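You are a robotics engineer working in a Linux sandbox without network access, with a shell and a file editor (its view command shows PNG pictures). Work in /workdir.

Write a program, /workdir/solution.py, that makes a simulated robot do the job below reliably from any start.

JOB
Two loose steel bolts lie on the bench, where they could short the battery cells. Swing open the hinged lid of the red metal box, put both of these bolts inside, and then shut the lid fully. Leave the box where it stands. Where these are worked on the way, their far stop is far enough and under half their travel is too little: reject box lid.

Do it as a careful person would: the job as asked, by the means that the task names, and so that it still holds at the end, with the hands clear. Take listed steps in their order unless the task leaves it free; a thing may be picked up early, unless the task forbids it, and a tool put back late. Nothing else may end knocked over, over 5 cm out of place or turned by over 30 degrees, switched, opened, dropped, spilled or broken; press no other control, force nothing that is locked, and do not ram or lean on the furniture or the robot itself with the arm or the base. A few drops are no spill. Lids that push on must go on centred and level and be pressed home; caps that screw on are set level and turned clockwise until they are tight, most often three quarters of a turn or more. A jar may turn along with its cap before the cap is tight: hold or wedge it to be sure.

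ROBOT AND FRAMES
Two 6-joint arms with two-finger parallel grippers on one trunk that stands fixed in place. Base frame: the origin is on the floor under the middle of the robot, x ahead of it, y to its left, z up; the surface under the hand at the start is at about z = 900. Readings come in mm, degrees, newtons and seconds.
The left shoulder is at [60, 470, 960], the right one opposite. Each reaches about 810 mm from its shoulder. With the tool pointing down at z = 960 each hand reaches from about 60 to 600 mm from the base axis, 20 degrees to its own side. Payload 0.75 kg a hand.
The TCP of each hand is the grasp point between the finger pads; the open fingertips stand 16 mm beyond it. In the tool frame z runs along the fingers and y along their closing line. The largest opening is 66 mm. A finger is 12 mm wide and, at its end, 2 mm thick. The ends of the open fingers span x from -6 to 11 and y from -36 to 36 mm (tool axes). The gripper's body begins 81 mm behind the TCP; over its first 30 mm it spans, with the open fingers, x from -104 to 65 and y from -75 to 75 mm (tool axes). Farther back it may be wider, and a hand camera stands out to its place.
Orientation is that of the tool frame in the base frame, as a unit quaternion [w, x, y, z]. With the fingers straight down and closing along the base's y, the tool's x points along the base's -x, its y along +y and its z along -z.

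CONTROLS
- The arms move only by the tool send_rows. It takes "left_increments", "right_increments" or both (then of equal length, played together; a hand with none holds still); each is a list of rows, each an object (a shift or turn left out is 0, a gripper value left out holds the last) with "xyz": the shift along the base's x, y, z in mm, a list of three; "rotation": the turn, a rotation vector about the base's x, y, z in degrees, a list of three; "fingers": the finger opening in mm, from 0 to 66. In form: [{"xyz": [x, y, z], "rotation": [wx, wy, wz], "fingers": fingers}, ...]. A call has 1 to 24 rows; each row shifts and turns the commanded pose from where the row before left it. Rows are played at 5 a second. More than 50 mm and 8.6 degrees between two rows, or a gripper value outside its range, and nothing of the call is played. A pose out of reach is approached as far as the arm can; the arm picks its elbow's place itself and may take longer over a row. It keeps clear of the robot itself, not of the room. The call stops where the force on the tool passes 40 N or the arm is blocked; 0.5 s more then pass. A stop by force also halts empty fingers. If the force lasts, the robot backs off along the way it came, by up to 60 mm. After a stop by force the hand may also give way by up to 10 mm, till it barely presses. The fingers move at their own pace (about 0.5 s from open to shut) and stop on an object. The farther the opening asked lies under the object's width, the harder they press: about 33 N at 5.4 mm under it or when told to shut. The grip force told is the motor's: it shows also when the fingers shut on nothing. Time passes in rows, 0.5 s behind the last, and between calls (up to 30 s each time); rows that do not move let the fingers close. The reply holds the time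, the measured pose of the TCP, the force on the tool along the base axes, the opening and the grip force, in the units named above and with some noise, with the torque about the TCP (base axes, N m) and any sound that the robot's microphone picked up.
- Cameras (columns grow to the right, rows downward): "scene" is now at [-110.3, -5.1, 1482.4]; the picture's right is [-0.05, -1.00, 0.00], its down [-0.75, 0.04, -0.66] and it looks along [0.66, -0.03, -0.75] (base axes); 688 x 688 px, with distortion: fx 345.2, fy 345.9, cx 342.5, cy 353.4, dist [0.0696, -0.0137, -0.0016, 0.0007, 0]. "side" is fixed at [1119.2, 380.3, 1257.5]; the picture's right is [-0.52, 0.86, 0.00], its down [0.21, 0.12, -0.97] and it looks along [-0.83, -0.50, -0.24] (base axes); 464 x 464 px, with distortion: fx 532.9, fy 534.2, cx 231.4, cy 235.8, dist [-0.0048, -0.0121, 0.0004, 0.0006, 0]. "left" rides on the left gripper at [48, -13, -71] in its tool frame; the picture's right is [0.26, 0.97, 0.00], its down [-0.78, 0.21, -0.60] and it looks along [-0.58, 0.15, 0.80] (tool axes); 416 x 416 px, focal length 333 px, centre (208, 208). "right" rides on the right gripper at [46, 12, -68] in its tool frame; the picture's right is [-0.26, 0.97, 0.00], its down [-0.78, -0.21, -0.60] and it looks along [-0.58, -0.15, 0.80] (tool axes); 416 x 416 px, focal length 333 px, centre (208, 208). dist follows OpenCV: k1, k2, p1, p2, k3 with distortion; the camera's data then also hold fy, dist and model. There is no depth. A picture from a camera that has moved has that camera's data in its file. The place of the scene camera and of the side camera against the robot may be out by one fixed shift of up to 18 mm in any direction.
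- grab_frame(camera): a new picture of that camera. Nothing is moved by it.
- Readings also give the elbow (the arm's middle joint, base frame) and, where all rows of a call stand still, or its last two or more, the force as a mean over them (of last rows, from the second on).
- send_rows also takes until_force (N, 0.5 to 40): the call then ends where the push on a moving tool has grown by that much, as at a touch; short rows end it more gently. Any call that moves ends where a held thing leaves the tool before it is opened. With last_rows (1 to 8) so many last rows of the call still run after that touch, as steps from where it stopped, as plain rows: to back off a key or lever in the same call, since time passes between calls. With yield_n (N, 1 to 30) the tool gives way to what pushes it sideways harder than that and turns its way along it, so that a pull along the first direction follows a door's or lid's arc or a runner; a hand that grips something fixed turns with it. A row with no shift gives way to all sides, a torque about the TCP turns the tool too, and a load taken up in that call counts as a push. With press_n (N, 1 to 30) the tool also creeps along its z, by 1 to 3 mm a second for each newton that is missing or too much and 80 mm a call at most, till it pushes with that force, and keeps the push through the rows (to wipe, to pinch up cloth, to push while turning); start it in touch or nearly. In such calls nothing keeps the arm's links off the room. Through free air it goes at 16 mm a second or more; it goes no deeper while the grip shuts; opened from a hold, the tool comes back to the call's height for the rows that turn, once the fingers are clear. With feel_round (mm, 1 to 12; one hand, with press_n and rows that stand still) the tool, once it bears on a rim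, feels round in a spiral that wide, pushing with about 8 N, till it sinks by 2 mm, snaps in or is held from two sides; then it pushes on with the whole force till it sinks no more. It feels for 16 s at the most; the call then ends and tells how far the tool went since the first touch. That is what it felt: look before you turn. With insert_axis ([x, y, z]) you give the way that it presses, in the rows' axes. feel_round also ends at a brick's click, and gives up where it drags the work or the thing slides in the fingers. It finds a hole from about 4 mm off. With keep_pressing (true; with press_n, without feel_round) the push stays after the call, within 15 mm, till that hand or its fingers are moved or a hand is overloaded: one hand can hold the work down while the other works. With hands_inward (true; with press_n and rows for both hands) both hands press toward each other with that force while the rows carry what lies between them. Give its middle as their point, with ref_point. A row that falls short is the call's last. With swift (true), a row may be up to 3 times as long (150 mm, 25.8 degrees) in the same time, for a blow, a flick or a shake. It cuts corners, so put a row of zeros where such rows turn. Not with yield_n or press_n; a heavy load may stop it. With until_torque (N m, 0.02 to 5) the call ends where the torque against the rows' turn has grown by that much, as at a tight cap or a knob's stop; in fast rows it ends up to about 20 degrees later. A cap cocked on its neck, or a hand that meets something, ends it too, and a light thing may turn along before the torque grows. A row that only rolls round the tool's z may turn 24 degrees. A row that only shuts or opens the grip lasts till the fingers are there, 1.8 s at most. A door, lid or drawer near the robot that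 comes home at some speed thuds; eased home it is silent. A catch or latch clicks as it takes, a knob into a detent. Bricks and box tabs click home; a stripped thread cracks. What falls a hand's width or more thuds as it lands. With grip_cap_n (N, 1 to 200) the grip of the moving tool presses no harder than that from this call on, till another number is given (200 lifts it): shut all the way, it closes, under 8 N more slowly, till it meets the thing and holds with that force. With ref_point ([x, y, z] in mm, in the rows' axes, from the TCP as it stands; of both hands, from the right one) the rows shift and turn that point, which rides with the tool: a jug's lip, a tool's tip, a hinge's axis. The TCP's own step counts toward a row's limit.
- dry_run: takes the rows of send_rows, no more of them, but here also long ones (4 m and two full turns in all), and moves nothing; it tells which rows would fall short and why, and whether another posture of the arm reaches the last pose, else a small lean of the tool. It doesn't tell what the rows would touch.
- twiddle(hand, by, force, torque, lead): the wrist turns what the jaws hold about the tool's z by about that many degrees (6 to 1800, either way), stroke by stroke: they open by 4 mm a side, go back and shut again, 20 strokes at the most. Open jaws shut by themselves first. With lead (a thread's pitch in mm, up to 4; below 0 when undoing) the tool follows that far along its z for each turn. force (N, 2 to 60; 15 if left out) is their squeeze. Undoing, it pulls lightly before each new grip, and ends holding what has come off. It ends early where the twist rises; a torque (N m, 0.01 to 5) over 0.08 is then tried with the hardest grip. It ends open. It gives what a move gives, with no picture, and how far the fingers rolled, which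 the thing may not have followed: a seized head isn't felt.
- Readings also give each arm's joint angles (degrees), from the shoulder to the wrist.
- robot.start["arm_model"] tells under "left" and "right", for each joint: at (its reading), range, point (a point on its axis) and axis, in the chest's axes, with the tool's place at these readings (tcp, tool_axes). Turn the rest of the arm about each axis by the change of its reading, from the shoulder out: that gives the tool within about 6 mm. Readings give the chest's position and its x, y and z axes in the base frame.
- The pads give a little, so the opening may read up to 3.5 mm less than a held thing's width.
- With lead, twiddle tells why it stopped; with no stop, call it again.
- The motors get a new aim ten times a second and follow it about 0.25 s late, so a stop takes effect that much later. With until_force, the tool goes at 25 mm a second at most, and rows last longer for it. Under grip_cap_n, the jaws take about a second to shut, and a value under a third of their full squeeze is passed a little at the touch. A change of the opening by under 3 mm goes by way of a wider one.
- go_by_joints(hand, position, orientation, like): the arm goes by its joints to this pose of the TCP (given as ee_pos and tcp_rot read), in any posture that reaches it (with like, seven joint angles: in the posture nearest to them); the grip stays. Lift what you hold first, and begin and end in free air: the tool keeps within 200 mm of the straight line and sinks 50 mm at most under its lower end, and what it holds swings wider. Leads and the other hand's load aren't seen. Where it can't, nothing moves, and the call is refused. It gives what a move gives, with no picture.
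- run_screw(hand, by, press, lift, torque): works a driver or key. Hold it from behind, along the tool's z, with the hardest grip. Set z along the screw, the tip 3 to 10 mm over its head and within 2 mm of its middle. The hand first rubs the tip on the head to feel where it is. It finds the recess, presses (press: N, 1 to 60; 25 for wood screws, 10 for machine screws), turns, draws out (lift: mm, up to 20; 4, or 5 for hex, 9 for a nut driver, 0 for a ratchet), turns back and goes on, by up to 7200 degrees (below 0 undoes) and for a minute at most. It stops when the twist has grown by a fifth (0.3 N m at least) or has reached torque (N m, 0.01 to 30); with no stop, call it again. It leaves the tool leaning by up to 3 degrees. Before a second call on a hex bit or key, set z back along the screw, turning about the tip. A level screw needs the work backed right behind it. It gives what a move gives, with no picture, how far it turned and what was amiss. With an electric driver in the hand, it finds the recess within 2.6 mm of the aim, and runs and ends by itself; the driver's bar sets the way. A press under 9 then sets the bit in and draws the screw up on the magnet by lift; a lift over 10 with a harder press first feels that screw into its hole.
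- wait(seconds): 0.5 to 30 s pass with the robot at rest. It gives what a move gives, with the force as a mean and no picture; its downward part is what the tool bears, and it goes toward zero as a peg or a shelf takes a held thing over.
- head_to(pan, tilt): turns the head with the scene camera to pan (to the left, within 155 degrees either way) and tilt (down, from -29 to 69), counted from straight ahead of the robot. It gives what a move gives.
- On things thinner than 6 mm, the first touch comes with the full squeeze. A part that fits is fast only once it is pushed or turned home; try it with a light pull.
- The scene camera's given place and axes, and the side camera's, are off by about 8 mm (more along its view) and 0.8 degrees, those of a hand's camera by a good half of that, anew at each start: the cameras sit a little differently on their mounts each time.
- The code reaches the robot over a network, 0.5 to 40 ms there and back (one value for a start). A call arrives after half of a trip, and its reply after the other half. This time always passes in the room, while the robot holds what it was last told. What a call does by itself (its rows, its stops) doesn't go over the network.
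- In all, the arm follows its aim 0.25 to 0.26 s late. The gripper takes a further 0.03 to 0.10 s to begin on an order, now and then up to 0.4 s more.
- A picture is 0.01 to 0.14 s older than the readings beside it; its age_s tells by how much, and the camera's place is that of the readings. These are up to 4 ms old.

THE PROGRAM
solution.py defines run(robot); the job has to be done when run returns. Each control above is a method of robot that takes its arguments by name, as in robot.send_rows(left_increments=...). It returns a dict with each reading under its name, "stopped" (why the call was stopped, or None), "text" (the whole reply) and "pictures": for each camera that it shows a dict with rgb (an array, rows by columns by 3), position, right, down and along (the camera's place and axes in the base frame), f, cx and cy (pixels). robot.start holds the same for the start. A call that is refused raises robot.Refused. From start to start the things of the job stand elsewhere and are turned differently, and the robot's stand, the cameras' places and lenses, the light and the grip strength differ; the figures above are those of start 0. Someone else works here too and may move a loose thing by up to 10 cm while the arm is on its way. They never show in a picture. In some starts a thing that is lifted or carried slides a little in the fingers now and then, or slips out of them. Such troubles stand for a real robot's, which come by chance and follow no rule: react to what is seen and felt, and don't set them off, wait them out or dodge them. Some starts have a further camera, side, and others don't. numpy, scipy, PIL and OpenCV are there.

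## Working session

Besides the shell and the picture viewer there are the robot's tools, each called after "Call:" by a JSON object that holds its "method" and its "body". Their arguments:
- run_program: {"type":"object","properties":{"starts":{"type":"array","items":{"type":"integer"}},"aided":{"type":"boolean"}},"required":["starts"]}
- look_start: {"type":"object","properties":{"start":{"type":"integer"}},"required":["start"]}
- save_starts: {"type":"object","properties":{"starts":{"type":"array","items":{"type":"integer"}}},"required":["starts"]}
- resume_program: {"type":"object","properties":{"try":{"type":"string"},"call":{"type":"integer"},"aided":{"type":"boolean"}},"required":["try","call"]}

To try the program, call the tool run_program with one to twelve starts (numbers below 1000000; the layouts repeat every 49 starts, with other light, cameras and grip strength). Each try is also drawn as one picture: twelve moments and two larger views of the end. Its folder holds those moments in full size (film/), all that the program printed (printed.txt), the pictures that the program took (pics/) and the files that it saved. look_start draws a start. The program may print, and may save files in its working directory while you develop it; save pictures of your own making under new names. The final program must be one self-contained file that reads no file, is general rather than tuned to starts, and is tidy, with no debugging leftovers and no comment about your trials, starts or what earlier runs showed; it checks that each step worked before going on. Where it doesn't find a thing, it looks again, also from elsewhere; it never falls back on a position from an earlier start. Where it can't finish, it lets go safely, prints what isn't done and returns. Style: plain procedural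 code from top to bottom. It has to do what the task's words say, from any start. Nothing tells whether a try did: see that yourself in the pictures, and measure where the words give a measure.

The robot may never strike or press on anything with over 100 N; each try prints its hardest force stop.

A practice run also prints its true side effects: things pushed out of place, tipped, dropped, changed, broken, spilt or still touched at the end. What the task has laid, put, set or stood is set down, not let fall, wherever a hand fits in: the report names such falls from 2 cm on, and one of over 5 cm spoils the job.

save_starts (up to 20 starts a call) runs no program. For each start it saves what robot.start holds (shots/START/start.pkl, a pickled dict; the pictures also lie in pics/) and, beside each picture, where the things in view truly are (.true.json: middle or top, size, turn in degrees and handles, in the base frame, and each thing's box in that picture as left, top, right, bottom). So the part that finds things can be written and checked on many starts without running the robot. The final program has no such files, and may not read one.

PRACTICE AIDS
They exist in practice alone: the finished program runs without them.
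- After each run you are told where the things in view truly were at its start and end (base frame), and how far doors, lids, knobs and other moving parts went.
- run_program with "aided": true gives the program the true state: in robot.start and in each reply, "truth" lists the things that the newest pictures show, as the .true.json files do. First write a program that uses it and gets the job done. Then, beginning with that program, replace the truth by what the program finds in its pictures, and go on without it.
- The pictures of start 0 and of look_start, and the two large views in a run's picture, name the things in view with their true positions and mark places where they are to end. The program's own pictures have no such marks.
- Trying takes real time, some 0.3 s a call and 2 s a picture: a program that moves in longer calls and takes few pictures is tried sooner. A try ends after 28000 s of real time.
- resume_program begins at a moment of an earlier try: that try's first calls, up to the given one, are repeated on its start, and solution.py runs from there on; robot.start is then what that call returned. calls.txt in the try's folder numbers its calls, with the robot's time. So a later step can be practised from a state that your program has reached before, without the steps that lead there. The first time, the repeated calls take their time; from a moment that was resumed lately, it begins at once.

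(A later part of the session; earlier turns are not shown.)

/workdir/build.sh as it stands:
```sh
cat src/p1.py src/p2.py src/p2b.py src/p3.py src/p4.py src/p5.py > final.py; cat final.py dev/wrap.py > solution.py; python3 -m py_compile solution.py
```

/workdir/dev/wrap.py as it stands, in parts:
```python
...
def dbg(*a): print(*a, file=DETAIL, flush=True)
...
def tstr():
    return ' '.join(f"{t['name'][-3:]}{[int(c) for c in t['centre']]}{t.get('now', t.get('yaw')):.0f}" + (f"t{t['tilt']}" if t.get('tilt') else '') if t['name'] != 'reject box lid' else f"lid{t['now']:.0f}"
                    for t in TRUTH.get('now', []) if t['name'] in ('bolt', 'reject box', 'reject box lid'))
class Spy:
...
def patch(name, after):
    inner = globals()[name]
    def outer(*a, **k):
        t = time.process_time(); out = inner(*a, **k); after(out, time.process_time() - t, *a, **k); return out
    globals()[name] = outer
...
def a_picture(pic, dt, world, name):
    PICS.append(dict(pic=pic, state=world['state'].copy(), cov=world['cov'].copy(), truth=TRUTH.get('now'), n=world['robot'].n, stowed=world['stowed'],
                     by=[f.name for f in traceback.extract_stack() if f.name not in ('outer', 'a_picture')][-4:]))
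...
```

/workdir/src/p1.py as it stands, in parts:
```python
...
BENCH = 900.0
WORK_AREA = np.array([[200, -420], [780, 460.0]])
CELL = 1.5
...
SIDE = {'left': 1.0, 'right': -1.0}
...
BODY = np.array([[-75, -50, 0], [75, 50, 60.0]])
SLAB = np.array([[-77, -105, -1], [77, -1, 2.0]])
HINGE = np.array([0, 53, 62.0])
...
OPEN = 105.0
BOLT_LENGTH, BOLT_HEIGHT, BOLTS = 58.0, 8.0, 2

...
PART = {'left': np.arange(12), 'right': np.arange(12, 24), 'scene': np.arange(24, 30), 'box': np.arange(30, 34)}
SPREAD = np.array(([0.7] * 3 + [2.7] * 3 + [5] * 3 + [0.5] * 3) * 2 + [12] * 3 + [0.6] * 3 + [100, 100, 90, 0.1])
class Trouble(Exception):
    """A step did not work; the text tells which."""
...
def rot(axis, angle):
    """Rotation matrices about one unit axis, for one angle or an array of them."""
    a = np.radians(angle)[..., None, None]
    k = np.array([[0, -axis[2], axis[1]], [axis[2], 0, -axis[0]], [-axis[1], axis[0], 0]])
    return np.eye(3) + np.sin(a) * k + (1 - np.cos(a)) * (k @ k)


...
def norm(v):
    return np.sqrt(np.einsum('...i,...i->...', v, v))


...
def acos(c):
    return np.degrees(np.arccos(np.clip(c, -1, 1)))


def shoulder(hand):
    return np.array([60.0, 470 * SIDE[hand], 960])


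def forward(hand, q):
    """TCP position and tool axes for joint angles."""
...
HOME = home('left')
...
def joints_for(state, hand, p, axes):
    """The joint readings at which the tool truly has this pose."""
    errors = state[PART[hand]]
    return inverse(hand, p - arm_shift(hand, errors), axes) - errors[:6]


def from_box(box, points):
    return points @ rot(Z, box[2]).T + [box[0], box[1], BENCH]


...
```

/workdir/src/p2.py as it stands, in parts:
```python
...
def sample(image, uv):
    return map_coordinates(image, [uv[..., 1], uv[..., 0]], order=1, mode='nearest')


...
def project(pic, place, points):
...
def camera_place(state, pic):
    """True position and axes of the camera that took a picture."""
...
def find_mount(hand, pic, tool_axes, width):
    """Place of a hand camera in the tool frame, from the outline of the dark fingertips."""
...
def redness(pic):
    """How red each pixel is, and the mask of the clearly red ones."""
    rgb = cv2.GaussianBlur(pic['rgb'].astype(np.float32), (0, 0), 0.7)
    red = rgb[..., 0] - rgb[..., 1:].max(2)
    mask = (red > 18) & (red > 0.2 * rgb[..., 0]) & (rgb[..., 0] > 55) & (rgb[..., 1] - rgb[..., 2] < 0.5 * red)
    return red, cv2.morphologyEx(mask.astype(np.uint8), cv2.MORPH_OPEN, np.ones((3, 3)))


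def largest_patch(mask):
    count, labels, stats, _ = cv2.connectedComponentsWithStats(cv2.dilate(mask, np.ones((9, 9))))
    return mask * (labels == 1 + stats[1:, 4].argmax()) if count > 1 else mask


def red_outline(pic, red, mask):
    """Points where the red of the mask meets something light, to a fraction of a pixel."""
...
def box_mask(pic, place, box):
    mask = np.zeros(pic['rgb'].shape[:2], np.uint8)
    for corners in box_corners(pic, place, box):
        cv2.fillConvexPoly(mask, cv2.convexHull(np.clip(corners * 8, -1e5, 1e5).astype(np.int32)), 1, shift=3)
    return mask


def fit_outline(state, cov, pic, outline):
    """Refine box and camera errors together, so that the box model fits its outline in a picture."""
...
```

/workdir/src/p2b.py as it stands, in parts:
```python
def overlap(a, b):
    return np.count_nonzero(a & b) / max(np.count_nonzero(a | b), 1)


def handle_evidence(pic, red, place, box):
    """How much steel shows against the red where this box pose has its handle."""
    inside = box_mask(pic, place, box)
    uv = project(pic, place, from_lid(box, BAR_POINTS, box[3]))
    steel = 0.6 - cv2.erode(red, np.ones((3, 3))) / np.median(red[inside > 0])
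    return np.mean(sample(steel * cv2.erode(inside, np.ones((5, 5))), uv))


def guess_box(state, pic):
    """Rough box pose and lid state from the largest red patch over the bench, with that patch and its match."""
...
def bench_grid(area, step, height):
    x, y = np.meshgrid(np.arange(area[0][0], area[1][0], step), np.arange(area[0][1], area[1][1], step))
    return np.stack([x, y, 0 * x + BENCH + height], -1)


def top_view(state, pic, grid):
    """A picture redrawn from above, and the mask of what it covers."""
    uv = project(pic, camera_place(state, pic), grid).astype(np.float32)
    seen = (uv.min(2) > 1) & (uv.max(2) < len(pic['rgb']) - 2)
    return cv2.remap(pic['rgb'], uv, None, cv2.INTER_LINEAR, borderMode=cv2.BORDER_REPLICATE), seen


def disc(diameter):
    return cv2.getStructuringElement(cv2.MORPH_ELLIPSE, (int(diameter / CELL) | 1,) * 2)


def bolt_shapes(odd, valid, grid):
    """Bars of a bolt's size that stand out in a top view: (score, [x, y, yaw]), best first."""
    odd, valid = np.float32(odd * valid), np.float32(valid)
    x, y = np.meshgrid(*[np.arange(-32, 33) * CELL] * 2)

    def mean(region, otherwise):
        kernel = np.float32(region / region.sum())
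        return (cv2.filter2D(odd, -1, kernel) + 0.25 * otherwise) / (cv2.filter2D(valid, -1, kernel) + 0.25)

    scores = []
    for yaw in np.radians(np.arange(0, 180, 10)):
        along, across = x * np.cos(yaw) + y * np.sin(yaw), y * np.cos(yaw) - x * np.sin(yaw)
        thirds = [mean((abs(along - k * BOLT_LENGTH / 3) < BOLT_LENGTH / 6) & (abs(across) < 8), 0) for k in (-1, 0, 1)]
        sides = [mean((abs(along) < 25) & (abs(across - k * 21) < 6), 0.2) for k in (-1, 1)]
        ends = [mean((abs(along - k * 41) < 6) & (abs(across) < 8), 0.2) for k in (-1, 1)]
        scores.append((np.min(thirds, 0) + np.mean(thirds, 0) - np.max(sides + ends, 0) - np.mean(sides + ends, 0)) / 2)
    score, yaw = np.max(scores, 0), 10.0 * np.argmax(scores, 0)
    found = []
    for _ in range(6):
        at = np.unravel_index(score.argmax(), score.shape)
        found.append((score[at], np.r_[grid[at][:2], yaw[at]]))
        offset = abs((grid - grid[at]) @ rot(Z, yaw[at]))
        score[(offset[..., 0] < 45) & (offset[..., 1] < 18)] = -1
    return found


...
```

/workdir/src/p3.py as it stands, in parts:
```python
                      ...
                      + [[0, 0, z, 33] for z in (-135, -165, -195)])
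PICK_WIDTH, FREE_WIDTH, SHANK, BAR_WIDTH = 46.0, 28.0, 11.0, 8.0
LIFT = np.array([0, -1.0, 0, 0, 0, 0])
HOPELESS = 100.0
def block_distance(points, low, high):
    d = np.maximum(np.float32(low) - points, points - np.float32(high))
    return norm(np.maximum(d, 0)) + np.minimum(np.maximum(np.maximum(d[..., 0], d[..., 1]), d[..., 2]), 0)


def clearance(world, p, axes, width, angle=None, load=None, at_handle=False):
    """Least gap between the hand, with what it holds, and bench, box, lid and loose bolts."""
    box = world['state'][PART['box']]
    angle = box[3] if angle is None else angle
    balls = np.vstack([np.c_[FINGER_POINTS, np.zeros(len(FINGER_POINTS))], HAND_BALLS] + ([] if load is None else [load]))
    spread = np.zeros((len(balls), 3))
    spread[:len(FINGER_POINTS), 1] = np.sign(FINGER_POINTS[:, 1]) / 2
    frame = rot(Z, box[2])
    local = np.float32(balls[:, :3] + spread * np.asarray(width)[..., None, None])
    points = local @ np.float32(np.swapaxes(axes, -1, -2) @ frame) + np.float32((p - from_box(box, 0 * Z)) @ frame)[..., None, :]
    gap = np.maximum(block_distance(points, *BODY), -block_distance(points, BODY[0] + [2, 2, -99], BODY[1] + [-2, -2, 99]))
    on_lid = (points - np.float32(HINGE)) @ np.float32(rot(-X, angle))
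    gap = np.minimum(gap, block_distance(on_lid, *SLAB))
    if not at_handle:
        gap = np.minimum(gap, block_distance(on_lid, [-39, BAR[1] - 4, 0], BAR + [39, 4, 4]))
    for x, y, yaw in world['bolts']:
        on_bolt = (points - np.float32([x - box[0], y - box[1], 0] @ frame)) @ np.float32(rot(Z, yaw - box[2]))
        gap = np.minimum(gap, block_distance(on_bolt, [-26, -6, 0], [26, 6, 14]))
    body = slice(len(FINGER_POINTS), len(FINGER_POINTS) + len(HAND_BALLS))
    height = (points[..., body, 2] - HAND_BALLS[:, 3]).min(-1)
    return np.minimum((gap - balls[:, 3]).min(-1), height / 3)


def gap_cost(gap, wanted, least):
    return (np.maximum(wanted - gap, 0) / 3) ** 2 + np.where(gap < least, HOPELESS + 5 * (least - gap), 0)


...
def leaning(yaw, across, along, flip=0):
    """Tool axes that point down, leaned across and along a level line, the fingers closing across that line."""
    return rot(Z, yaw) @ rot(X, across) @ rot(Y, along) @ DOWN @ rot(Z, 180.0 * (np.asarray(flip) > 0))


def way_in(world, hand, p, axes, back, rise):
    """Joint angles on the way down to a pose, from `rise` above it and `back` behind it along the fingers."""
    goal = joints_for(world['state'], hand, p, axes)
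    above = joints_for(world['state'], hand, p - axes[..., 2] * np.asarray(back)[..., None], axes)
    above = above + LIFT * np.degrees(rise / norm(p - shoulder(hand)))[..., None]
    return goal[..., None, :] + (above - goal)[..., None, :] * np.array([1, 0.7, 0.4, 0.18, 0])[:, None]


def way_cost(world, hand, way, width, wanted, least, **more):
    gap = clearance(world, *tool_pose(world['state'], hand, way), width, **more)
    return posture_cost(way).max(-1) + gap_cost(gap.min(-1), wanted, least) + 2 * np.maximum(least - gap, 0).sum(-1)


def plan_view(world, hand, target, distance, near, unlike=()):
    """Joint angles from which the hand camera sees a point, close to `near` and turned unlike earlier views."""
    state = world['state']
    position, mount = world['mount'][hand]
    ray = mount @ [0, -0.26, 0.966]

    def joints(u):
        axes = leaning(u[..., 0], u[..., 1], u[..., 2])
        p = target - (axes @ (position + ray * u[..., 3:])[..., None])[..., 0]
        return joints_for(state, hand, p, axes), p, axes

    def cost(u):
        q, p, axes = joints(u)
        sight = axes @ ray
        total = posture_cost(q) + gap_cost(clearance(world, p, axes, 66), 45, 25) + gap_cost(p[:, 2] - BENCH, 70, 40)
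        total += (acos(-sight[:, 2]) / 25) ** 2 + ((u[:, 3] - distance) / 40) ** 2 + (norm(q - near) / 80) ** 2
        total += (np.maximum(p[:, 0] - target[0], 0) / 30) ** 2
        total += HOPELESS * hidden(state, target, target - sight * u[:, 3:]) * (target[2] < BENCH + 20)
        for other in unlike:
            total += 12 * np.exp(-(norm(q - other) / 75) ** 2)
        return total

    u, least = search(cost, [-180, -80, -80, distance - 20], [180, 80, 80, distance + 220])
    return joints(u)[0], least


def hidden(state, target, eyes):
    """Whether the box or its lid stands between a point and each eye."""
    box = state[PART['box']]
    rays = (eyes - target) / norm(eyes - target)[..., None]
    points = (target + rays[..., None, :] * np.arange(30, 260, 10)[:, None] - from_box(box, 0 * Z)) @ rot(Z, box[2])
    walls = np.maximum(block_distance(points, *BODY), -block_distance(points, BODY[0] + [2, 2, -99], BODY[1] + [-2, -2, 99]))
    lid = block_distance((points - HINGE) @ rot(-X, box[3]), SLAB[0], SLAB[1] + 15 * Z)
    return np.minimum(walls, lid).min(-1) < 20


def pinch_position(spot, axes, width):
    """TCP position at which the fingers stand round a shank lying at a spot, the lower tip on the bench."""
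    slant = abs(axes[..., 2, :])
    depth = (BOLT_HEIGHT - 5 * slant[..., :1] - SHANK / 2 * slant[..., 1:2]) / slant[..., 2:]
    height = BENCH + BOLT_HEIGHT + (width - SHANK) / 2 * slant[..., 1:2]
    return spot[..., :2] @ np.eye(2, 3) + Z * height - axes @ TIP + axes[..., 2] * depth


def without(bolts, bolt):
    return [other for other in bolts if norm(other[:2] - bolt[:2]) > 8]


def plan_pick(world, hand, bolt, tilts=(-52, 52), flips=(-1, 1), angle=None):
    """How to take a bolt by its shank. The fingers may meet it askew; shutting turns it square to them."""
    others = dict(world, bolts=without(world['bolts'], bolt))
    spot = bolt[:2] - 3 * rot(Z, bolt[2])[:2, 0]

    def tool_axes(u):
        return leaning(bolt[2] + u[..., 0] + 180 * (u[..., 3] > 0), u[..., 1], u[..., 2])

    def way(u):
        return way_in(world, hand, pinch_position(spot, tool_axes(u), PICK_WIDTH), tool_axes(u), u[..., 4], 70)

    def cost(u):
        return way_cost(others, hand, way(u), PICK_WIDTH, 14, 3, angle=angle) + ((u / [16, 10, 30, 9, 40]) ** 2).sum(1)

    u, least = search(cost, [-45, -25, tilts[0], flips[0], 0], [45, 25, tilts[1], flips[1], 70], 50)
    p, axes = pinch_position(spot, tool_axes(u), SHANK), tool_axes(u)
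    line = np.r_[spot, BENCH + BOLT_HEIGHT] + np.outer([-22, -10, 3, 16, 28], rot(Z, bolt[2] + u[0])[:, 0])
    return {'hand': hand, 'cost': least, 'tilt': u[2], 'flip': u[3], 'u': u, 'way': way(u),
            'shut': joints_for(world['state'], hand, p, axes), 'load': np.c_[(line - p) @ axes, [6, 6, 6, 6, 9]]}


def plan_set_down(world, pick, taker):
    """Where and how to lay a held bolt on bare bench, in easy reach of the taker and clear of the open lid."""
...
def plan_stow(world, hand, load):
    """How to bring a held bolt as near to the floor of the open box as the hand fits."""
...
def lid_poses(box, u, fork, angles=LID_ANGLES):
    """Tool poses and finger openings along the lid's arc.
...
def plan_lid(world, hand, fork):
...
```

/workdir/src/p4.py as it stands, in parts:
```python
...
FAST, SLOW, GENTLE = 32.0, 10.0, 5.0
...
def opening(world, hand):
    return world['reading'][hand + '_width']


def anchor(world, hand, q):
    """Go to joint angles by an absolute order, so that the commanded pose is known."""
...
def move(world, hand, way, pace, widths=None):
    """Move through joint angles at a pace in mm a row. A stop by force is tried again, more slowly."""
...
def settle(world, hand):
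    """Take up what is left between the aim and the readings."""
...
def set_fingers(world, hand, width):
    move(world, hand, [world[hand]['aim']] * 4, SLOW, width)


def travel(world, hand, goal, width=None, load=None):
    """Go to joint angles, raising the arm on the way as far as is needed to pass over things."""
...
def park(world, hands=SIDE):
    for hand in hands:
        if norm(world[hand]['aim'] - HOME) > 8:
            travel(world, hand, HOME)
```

View /workdir/my/a.png

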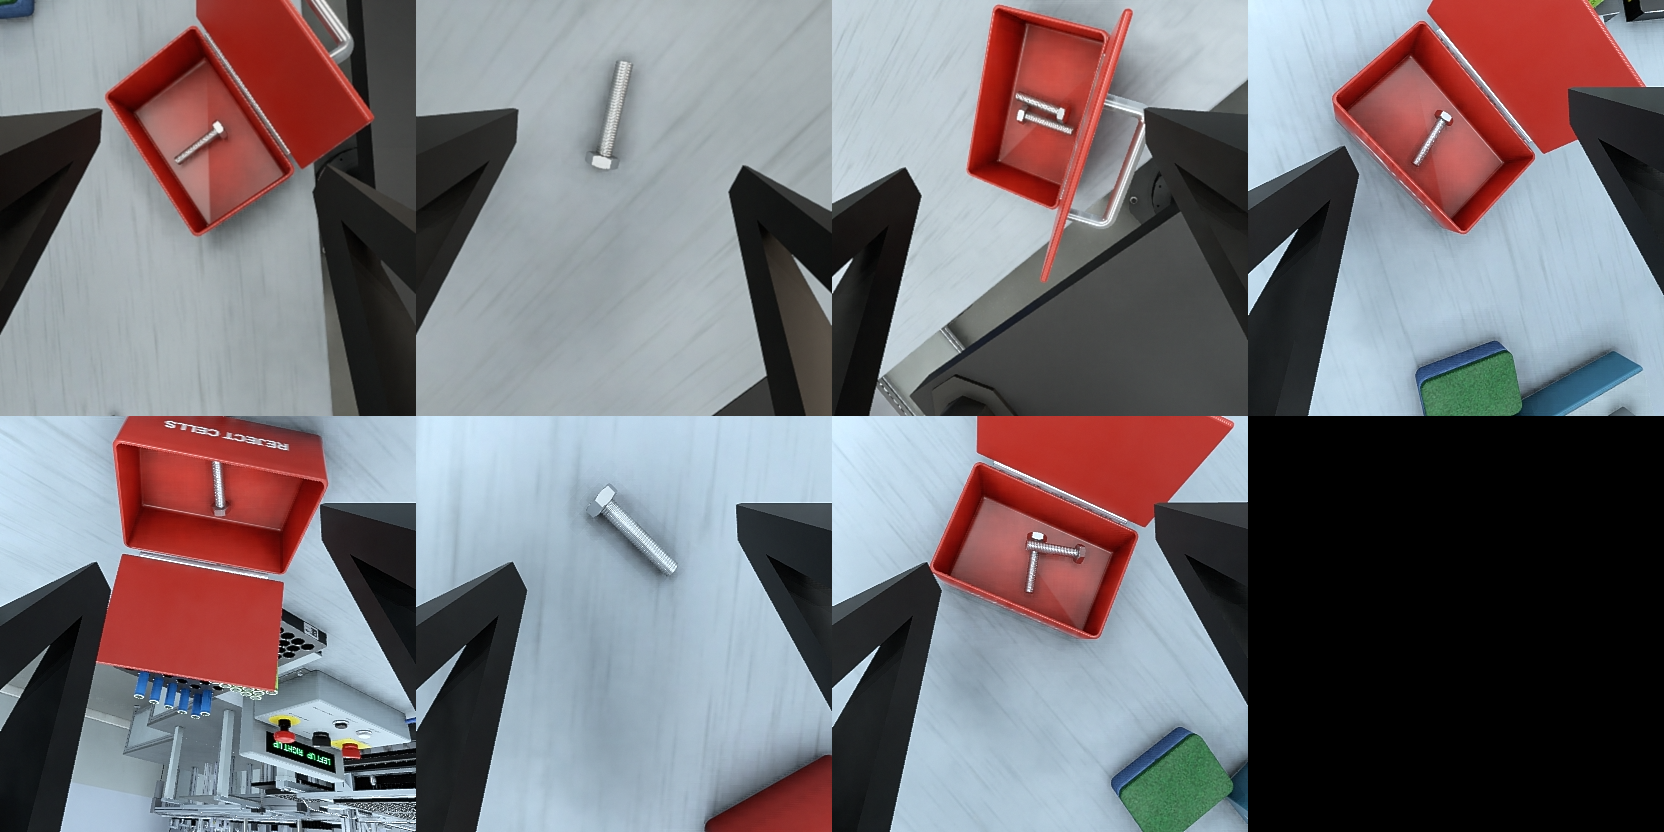

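```bash
cd /workdir && python3 - <<'E'
s=open('src/p1.py').read()
s=s.replace("BOLT_LENGTH, BOLT_HEIGHT, BOLTS = 58.0, 8.0, 2","BAR_WIDTH = 8.0\n\n# A bolt is [x, y, yaw], the yaw pointing to its head.\nBOLTS, SHANK, BOLT_HEIGHT = 2, 10.0, 7.0")
open('src/p1.py','w').write(s)

s=open('src/p2b.py').read()
a=s.index('def bolt_shapes')
s=s[:a]+'''def bar_means(image, cells, yaws, patches):
    """Means of a top view over patches (along, along, across, across) of bars laid at these cells and yaws."""
    padded = np.pad(cv2.blur(np.float32(image), (3, 3)), 40, mode='edge')
    means = []
    for a0, a1, c0, c1 in patches:
        points = np.array(list(itertools.product(np.arange(a0, a1 + 1, 4.0), np.arange(c0, c1 + 1, 3.0), [0])))
        at = np.rint(points @ np.swapaxes(rot(Z, yaws), 1, 2) / CELL).astype(int) + 40
        means.append(padded[cells[:, :1, None] + at[..., 1], cells[:, 1:, None] + at[..., 0]].mean(-1))
    return np.array(means)


def bolt_shapes(odd, around, grid):
    """Bars of a bolt's size that are `odd` and have little `around` them: (score, bolt), best first."""
    yaws, found, odd = np.arange(0, 180, 6.0), [], odd.copy()
    for _ in range(BOLTS + 2):
        cells = 2 * np.argwhere(cv2.blur(odd, (5, 5))[::2, ::2] > 0.35)
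        if not len(cells):
            break
        thirds = bar_means(odd, cells, yaws, [(-26, -10, -3, 3), (-8, 8, -3, 3), (10, 26, -3, 3)])
        beside = bar_means(around, cells, yaws, [(-20, 20, 17, 23), (-20, 20, -23, -17), (38, 46, -3, 3), (-46, -38, -3, 3)])
        score = (thirds.min(0) + thirds.mean(0) - beside.max(0) - beside.mean(0)) / 2
        cell, yaw = np.unravel_index(score.argmax(), score.shape)
        centre, yaw = grid[tuple(cells[cell])], yaws[yaw]
        along, across, _ = np.moveaxis((grid - centre) @ rot(Z, yaw), -1, 0)
        weight = odd * (abs(along) < 36) * (abs(across) < 12)
        ears = [weight[(abs(along - end) < 6) & (abs(across) > 6)].sum() for end in (24, -24)]
        found.append((score.max(), np.r_[centre[:2], yaw + 180 * (ears[1] > ears[0])]))
        odd[(abs(along) < 31) & (abs(across) < 8)] = 0
    return found


def bench_view(state, pic, area):
    """Bolt shapes on an area of the bench, and how far each cell of it is from anything but bare bench."""
    grid, place = bench_grid(area, CELL, BOLT_HEIGHT - 2), camera_place(state, pic)
    rgb, seen = top_view(state, pic, grid)
    seen &= sample(box_mask(pic, place, state[PART['box']]), project(pic, place, grid)) == 0
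    grey = rgb.astype(np.float32).mean(2)
    if seen.mean() < 0.05:
        return [], 0 * grey
    usual = np.median(rgb[seen & (grey >= np.median(grey[seen]))], 0)
    shade = cv2.blur(rgb, (3, 3)) / usual
    foreign = ~seen | (shade.mean(2) < 0.5) | (np.ptp(shade, axis=2) > 0.22)
    bulky = cv2.dilate(cv2.morphologyEx(np.uint8(foreign), cv2.MORPH_OPEN, disc(20)), disc(25))
    valid = cv2.dilate(bulky & foreign, disc(9)) == 0
    smooth = lambda image: cv2.GaussianBlur(np.float32(image), (0, 0), 10 / CELL)
    filled = np.where(valid, grey, (smooth(grey * valid) + 1e-3 * usual.mean()) / (smooth(valid) + 1e-3))
    ground = cv2.medianBlur(np.uint8(filled), int(45 / CELL) | 1) + np.float32(1)
    odd = cv2.morphologyEx(np.clip((abs(grey / ground - 1) - 0.03) / 0.12, 0, 1), cv2.MORPH_CLOSE, disc(7)) * valid
    clutter = ~valid & (cv2.erode(np.uint8(seen), disc(20)) > 0)
    bare = np.pad(np.uint8(valid & (cv2.blur(odd, (5, 5)) < 0.6)), 1)
    return bolt_shapes(odd, odd + 0.6 * clutter, grid), cv2.distanceTransform(bare, cv2.DIST_L2, 3)[1:-1, 1:-1] * CELL


def box_view(state, pic):
    """Bolt shapes on the floor of the open box: bright steel on red, seen through the opening."""
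    box, eye = state[PART['box']], camera_place(state, pic)[0]
    grid = bench_grid([box[:2] - 100, box[:2] + 100], CELL, BOLT_HEIGHT + 4)
    rgb, seen = top_view(state, pic, grid)
    at_rim = grid + (eye - grid) * (BENCH + BODY[1, 2] - grid[0, 0, 2]) / (eye[2] - grid[0, 0, 2])
    for points in (grid, at_rim):
        seen &= (abs((points - from_box(box, 0 * Z)) @ rot(Z, box[2]))[..., :2] < BODY[1, :2] - 3).all(2)
    shine = cv2.morphologyEx(cv2.blur(rgb[..., 1] * seen, (2, 2)), cv2.MORPH_TOPHAT, disc(28))
    odd = np.float32(np.clip((shine / np.percentile(pic['rgb'][..., 1], 80) - 0.12) / 0.15, 0, 1))
    return bolt_shapes(odd, 0.2 * odd, grid)

'''
open('src/p2b.py','w').write(s)

s=open('src/p3.py').read()
s=s.replace("PICK_WIDTH, FREE_WIDTH, SHANK, BAR_WIDTH = 46.0, 28.0, 11.0, 8.0","PICK_WIDTH, FREE_WIDTH = 48.0, 28.0")
s=s.replace("pinch_position(spot, tool_axes(u), PICK_WIDTH)","pinch_position(spot, tool_axes(u), PICK_WIDTH - u[..., 5:])")
s=s.replace("return way_cost(others, hand, way(u), PICK_WIDTH, 14, 3, angle=angle) + ((u / [16, 10, 30, 9, 40]) ** 2).sum(1)",
 "total = way_cost(others, hand, way(u), PICK_WIDTH - u[:, 5:], 14, 2, angle=angle)\n        return total + ((u / [16, 10, 30, 9, 40, 8]) ** 2).sum(1)")
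s=s.replace("flips[0], 0], [45, 25, tilts[1], flips[1], 70], 50)","flips[0], 0, 0], [45, 25, tilts[1], flips[1], 70, 18], 50)")
s=s.replace("'flip': u[3], 'u': u,","'flip': u[3], 'width': PICK_WIDTH - u[5], 'u': u,")
s=s.replace("for x, y, yaw in world['bolts']:","for x, y, yaw in world['bolts'] + world['inside']:")
s=s.replace("def plan_view(world, hand, target, distance, near, unlike=()):","def plan_view(world, hand, target, distance, near, unlike=(), slant=25):")
s=s.replace("(acos(-sight[:, 2]) / 25) ** 2","np.minimum(acos(-sight[:, 2]) / slant, 5 + acos(-sight[:, 2]) / 40) ** 2")
s=s.replace("        total += HOPELESS * hidden(state, target, target - sight * u[:, 3:]) * (target[2] < BENCH + 20)\n",
"        if target[2] < BENCH + 20:\n            total += gap_cost(sight_gap(state, target, -sight) / 3, 12, 1)\n")
a=s.index('def hidden'); b=s.index('def pinch_position')
s=s[:a]+'''def sight_gap(state, target, rays):
    """How near to the box's walls or lid each ray from a point passes."""
    box = state[PART['box']]
    points = (target + rays[..., None, :] * np.arange(30, 260, 6)[:, None] - from_box(box, 0 * Z)) @ rot(Z, box[2])
    lid = block_distance((points - HINGE) @ rot(-X, box[3]), *SLAB)
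    return np.minimum(wall_distance(points), lid).min(-1)


'''+s[b:]
s=s.replace("    gap = np.maximum(block_distance(points, *BODY), -block_distance(points, BODY[0] + [2, 2, -99], BODY[1] + [-2, -2, 99]))\n","    gap = wall_distance(points)\n")
s=s.replace("def clearance(","def wall_distance(points):\n    return np.maximum(block_distance(points, *BODY), -block_distance(points, BODY[0] + [2, 2, -99], BODY[1] + [-2, -2, 99]))\n\n\ndef clearance(")
open('src/p3.py','w').write(s)
E
cat > src/p5.py <<'E'

# ---------------------------------------------------------------- looking

SURE, LIKELY = 0.5, 0.35


def picture(world, name):
    pic = dict(world['robot'].grab_frame(camera=name)['pictures'][name], name=name)
    if name in SIDE:
        pic.update(joints=joints(world, name), mount=world['mount'][name])
    return pic


def the_box(world):
    return world['state'][PART['box']]


def lid_is_open(world):
    return the_box(world)[3] > OPEN / 2


def doubt_box(world, shift, yaw, lid=0.0):
    world['cov'][PART['box'], PART['box']] += np.array([shift, shift, yaw, lid]) ** 2


def refine(world, pic, red, mask):
    """Fit the box to a picture, and keep the result if the fit is good."""
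    outline = red_outline(pic, red, mask) if mask.sum() > 300 else []
    if len(outline) < 50:
        return False
    state, cov, quality, _ = fit_outline(world['state'], world['cov'], pic, outline)
    if quality > 0.6:
        world.update(state=state, cov=cov)
    return quality > 0.6


def view(world, hand, target, distance, near, unlike=(), slant=25):
    """Take a picture of a point with a hand camera."""
    park(world, [other for other in SIDE if other != hand])
    q, cost = plan_view(world, hand, target, distance, near, unlike, slant)
    if cost > HOPELESS:
        raise Trouble(f'the {hand} camera cannot get a view of {np.round(target)}')
    travel(world, hand, q, 66)
    world['reading'] = world['robot'].wait(seconds=0.5)
    return picture(world, hand)


def view_box(world, hand, near, unlike=(), slant=25):
    """Refine the box pose with a hand camera, from another place if the first does not do. Gives the picture."""
    tried = list(unlike)
    for _ in range(3):
        target, distance = ([0, 10, 50], 290) if lid_is_open(world) else ([0, 0, 45], 260)
        pic = view(world, hand, from_box(the_box(world), np.array(target)), distance, near, tried, slant)
        red, mask = redness(pic)
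        if refine(world, pic, red, largest_patch(mask)):
            return pic
        tried.append(pic['joints'])
    raise Trouble(f'the {hand} camera does not find the box where it was')


def learn_arm(world, hand):
    """Find how the arm truly stands against its readings, from views of the box in unlike postures."""
    views = world[hand]['views']
    while len(views) < 4:
        views.append(view_box(world, hand, world[hand]['aim'] * [1, 1, 1, 0, 1, 0], views)['joints'])


def observe(world):
    """With the arms out of the way, find the box, its lid and the loose bolts in the scene picture."""
    park(world)
    pic = picture(world, 'scene')
    guess, match, red, mask = guess_box(world['state'], pic)
    doubt_box(world, 3, 1)
    if overlap(mask, box_mask(pic, camera_place(world['state'], pic), the_box(world))) < match - 0.08:
        world['state'][PART['box']] = guess
        doubt_box(world, 40, 20)
    if not refine(world, pic, red, mask):
        raise Trouble('the red patch does not look like the box')
    place = camera_place(world['state'], pic)
    if not lid_is_open(world):
        seen = [handle_evidence(pic, red, place, the_box(world) + [0, 0, half, 0]) for half in (0, 180)]
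        world['state'][PART['box'][2]] += 180 * (seen[1] > seen[0])
    found, world['room'] = bench_view(world['state'], pic, WORK_AREA)
    cover = cv2.dilate(box_mask(pic, place, the_box(world)), np.ones((15, 15)))
    behind = [bolt for bolt in world['bolts'] if sample(cover, project(pic, place, on_bench(bolt)[None]))[0]]
    world['bolts'] = [bolt for score, bolt in found if score > SURE and is_new(bolt, world['no bolts'])]
    world['bolts'] += [bolt for bolt in behind if is_new(bolt, world['bolts'])]
    world['hints'] = [bolt for score, bolt in found if score > 0.2]


def on_bench(bolt):
    return np.r_[bolt[:2], BENCH + BOLT_HEIGHT]


def is_new(bolt, known):
    return all(norm(bolt[:2] - other[:2]) > 20 for other in known)


def look_at_bolt(world, hand, bolt, near):
    """Where exactly a bolt lies, seen from close by."""
    tried = []
    for _ in range(2):
        pic = view(world, hand, on_bench(bolt), 190, near, tried)
        found = bench_view(world['state'], pic, [bolt[:2] - 110, bolt[:2] + 110])[0]
        found = [seen for score, seen in found if score > LIKELY and norm(seen[:2] - bolt[:2]) < 30]
        if found:
            world['bolts'] = without(world['bolts'], bolt) + found[:1]
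            return found[0]
        tried.append(pic['joints'])
    world['bolts'] = without(world['bolts'], bolt)
    world['no bolts'].append(bolt)
    raise Trouble('no bolt lies where one was seen')


def look_inside(world, hand, unlike=()):
    pic = view_box(world, hand, world[hand]['aim'], unlike, slant=8)
    world['inside'] = [bolt for score, bolt in box_view(world['state'], pic) if score > LIKELY][:min(world['lifted'], BOLTS)]
    return pic['joints']


def hunt(world):
    """Look for a bolt with the hand cameras: round the box, at faint marks, then all over the bench."""
    box = the_box(world)
    spots = [box[:2] + 140 * rot(Z, bearing)[:2, 0] for bearing in (0, 60, -60, 120, -120, 180)]
    spots += [hint[:2] for hint in world['hints']] + list(itertools.product((360, 580), (300, 100, -100, -300)))
    for spot in map(on_bench, spots):
        cost, hand = min((plan_view(world, hand, spot, 280, world[hand]['aim'])[1], hand) for hand in SIDE)
        if cost < HOPELESS:
            pic = view(world, hand, spot, 280, world[hand]['aim'])
            found = bench_view(world['state'], pic, [spot[:2] - 170, spot[:2] + 170])[0]
            world['bolts'] = [bolt for score, bolt in found if score > SURE]
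            if world['bolts']:
                return


# ---------------------------------------------------------------- handling

def swing_lid(world, goal):
    """Lead the lid all the way to its open stop, or down onto the box."""
    plan = min((plan_lid(world, hand, fork) for hand in SIDE for fork in (False, True)), key=lambda p: p['cost'])
    hand, fork = plan['hand'], plan['fork']
    if plan['cost'] > HOPELESS:
        raise Trouble('the lid is out of reach')

    def course():
        p, axes, widths = (part[::1 if goal else -1] for part in lid_poses(the_box(world), plan['u'], fork))
        ends = [way_in(world, hand, p[end], axes[end], 35, 35) for end in (0, -1)]
        return ends, joints_for(world['state'], hand, p, axes), widths if fork else widths - 2

    view_box(world, hand, course()[0][0][0])
    ends, arc, widths = course()
    reach_in(world, hand, ends[0], widths[0] if fork else FREE_WIDTH)
    world[hand]['escape'] = ends[0]
    if not fork:
        set_fingers(world, hand, widths[0])
        if world['reading'][hand + '_grasp_force'] < 2:
            raise Trouble('the fingers missed the handle')
    try:
        move(world, hand, arc[1:], GENTLE, widths[1:])
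    except Trouble:
        done = norm(arc - world[hand]['aim']).argmin()
        move(world, hand, arc[done::-1], GENTLE, widths[done::-1])
        raise
    finally:
        doubt_box(world, 12, 6)
    world['state'][PART['box'][3]] = goal
    world[hand]['escape'] = ends[1]
    withdraw(world, hand)


def reach_in(world, hand, way, width=None, load=None):
    travel(world, hand, way[0], width, load)
    world[hand]['escape'] = way
    move(world, hand, way[1:3], SLOW)
    settle(world, hand)
    move(world, hand, way[3:], GENTLE)
    settle(world, hand)


def withdraw(world, hand):
    """Open the fingers and leave by the way that the hand came in."""
    way = world[hand].pop('escape', None)
    if world[hand]['width'] < FREE_WIDTH - 4:
        set_fingers(world, hand, FREE_WIDTH)
    if way is not None:
        move(world, hand, way[norm(way - world[hand]['aim']).argmin()::-1], SLOW)


def holds(world, hand):
    return world[hand]['width'] == 0 and opening(world, hand) > 4


def take_bolt(world, pick, bolt):
    hand = pick['hand']
    seen = look_at_bolt(world, hand, bolt, pick['way'][0])
    flip = pick['flip'] * np.sign(np.cos(np.radians(seen[2] - bolt[2])))
    pick = plan_pick(world, hand, seen, np.clip(pick['tilt'] + np.array([-6, 6]), -52, 52), [flip, flip])
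    if pick['cost'] > HOPELESS:
        pick = plan_pick(world, hand, seen)
    if pick['cost'] > HOPELESS:
        raise Trouble('a bolt is out of reach')
    way, touch = pick['way'], -0.5 * LIFT
    travel(world, hand, way[0], pick['width'])
    world[hand]['escape'] = way
    move(world, hand, way[1:4], SLOW)
    settle(world, hand)
    move(world, hand, way[4:] + touch, GENTLE)
    share = np.linspace(0.25, 1, 4)
    move(world, hand, way[-1] + np.outer(share, pick['shut'] - way[-1]) + touch, SLOW,
         pick['width'] + share * (SHANK - pick['width']))
    set_fingers(world, hand, 0)
    if not holds(world, hand):
        raise Trouble('the fingers missed the bolt')
    world['bolts'] = without(world['bolts'], seen)
    world['lifted'] += 1
    world[hand]['taken'] = pick
    move(world, hand, world[hand].pop('escape')[-2::-1], SLOW)
    if not holds(world, hand):
        raise Trouble('the bolt slipped out')
    return pick


def let_go(world, hand, way):
    reach_in(world, hand, way, load=world[hand]['taken']['load'])
    if not holds(world, hand):
        raise Trouble('the bolt slipped out')
    withdraw(world, hand)


def rate_arms(world):
    """How well each arm can bring a bolt into the box."""
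    costs = {}
    for hand, tilt in itertools.product(SIDE, (-30, 30)):
        axes = leaning(0, 0, tilt)
        line = np.outer([-25, -12, 0, 12, 25], X) + on_bench([0, 0]) - pinch_position(np.zeros(2), axes, SHANK)
        costs[hand] = min(costs.get(hand, np.inf), plan_stow(world, hand, np.c_[line @ axes, [7] * 5])['cost'])
    world['stowers'] = {hand: cost for hand, cost in sorted(costs.items(), key=lambda item: item[1]) if cost < HOPELESS}
    if not world['stowers']:
        raise Trouble('the inside of the box is out of reach')


def best_pick(world, bolt):
    """The best way to take a bolt so that the same hand can lay it in the box."""
    best = {'total': HOPELESS}
    others = dict(world, bolts=without(world['bolts'], bolt))
    for tilts in [(-52, 52), (-52, -35), (-35, -18), (18, 35), (35, 52)]:
        for hand in world['stowers']:
            pick = plan_pick(world, hand, bolt, tilts)
            if pick['cost'] + world['stowers'][hand] < best['total'] - 3:
                pick['total'] = pick['cost'] + plan_stow(others, hand, pick['load'])['cost']
                best = min(best, pick, key=lambda p: p['total'])
    return best


def easiest_pick(world, bolt, angle=None):
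    return min((plan_pick(world, hand, bolt, angle=angle) for hand in SIDE), key=lambda p: p['cost'])


def shift_bolt(world, pick):
    """Lay the held bolt where the arm that serves the box takes it easily."""
    place = plan_set_down(world, pick, next(iter(world['stowers'])))
    if place['cost'] > HOPELESS:
        raise Trouble('there is no free place on the bench')
    let_go(world, pick['hand'], place['way'])
    world['bolts'].append(place['bolt'])
    world['shifted'].append(place['bolt'])


def stow_one(world):
    """Bring one bolt into the box, or a step nearer to it."""
    pick, bolt = min(((best_pick(world, bolt), bolt) for bolt in world['bolts']), key=lambda pair: pair[0]['total'])
    awkward = pick['total'] > min(world['stowers'].values()) + 14 and is_new(bolt, world['shifted'])
    if awkward or pick['total'] >= HOPELESS:
        pick = easiest_pick(world, bolt)
        if pick['cost'] < HOPELESS:
            shift_bolt(world, take_bolt(world, pick, bolt))
        elif easiest_pick(world, bolt, 0)['cost'] < HOPELESS:
            shut_lid(world)
        else:
            world['no bolts'].append(bolt)
            raise Trouble('a bolt is out of reach')
        return
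    pick = take_bolt(world, pick, bolt)
    stow = plan_stow(world, pick['hand'], pick['load'])
    if stow['cost'] > HOPELESS:
        shift_bolt(world, pick)
        return
    let_go(world, pick['hand'], stow['way'])
    world['laid in'] += 1


def recover(world):
    """Put back what a hand still holds and get both hands clear."""
    for hand in SIDE:
        if holds(world, hand) and 'taken' in world[hand]:
            way = world[hand].pop('escape', None)
            if way is not None:
                move(world, hand, way[:1], SLOW)
            let_go(world, hand, world[hand]['taken']['way'])
        withdraw(world, hand)
    park(world)


# ---------------------------------------------------------------- the job

def survey(world):
    for pan, tilt in [(0, 48), (20, 40), (-20, 40), (0, 62)]:
        world['robot'].head_to(pan=pan, tilt=tilt)
        try:
            observe(world)
            break
        except Trouble as trouble:
            print(f'Looking again: {trouble}.')
    else:
        raise Trouble('the box is not to be seen')
    for hand in sorted(SIDE, key=lambda hand: norm(the_box(world)[:2] - shoulder(hand)[:2])):
        learn_arm(world, hand)
    rate_arms(world)


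def open_lid(world):
    observe(world)
    if lid_is_open(world):
        return
    for bolt in world['bolts'][:BOLTS]:
        pick = easiest_pick(world, bolt)
        if pick['cost'] < HOPELESS and easiest_pick(world, bolt, OPEN)['cost'] > pick['cost'] + 20:
            shift_bolt(world, take_bolt(world, pick, bolt))
    swing_lid(world, OPEN)
    observe(world)
    if not lid_is_open(world):
        raise Trouble('the lid did not stay open')


def stow_bolts(world):
    hand = next(iter(world['stowers']))
    for _ in range(4 * BOLTS):
        open_lid(world)
        stand = look_inside(world, hand)
        if len(world['inside']) < world['laid in'] or (len(world['inside']) < BOLTS and not world['bolts']):
            look_inside(world, hand, [stand])
        if len(world['inside']) == BOLTS and not world['bolts']:
            return
        if not world['bolts']:
            hunt(world)
        if world['bolts']:
            stow_one(world)
        elif world['inside'] and world['laid in'] >= BOLTS:
            return
        else:
            raise Trouble('a bolt is neither on the bench nor in the box')
    raise Trouble('the bolts do not get into the box')


def shut_lid(world):
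    observe(world)
    if lid_is_open(world):
        swing_lid(world, 0)
        observe(world)
    if lid_is_open(world):
        raise Trouble('the lid is still open')


def wake(robot):
    world = {'robot': robot, 'reading': robot.start, 'state': np.zeros(len(SPREAD)), 'cov': np.diag(SPREAD ** 2),
             'mount': {}, 'bolts': [], 'inside': [], 'no bolts': [], 'shifted': [], 'lifted': 0, 'laid in': 0}
    for hand in SIDE:
        world[hand] = {'width': 66.0, 'trim': np.zeros(6), 'views': []}
        axes = forward(hand, joints(world, hand))[1]
        world['mount'][hand] = find_mount(hand, robot.start['pictures'][hand], axes, opening(world, hand))
    for hand in SIDE:
        anchor(world, hand, HOME)
    return world


def attempt(world, action):
    try:
        action(world)
        return True
    except (Trouble, world['robot'].Refused) as trouble:
        print(f'Trouble: {trouble}.')
        return False


def run(robot):
    world = wake(robot)
    steps = [(survey, 3, 'finding the box'), (open_lid, 5, 'opening the lid'),
             (stow_bolts, 10, 'putting both bolts into the box'), (shut_lid, 4, 'shutting the lid')]
    for number, (step, tries, _) in enumerate(steps):
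        for _ in range(tries):
            if attempt(world, step):
                break
            attempt(world, recover)
        else:
            print('Not done: ' + ', '.join(words for _, _, words in steps[number:]) + '.')
            return
    print('Both bolts are in the box and the lid is shut.')
E
sed -i "s/stowed=world\['stowed'\]/stowed=world['laid in']/" dev/wrap.py && cat >> dev/wrap.py <<'E'
patch('box_view', lambda out, dt, state, pic: dbg('inside', pic['name'], [(round(float(s), 2), b.round().astype(int).tolist()) for s, b in out], tstr()))
E
bash build.sh
```

```text
(no output)
```

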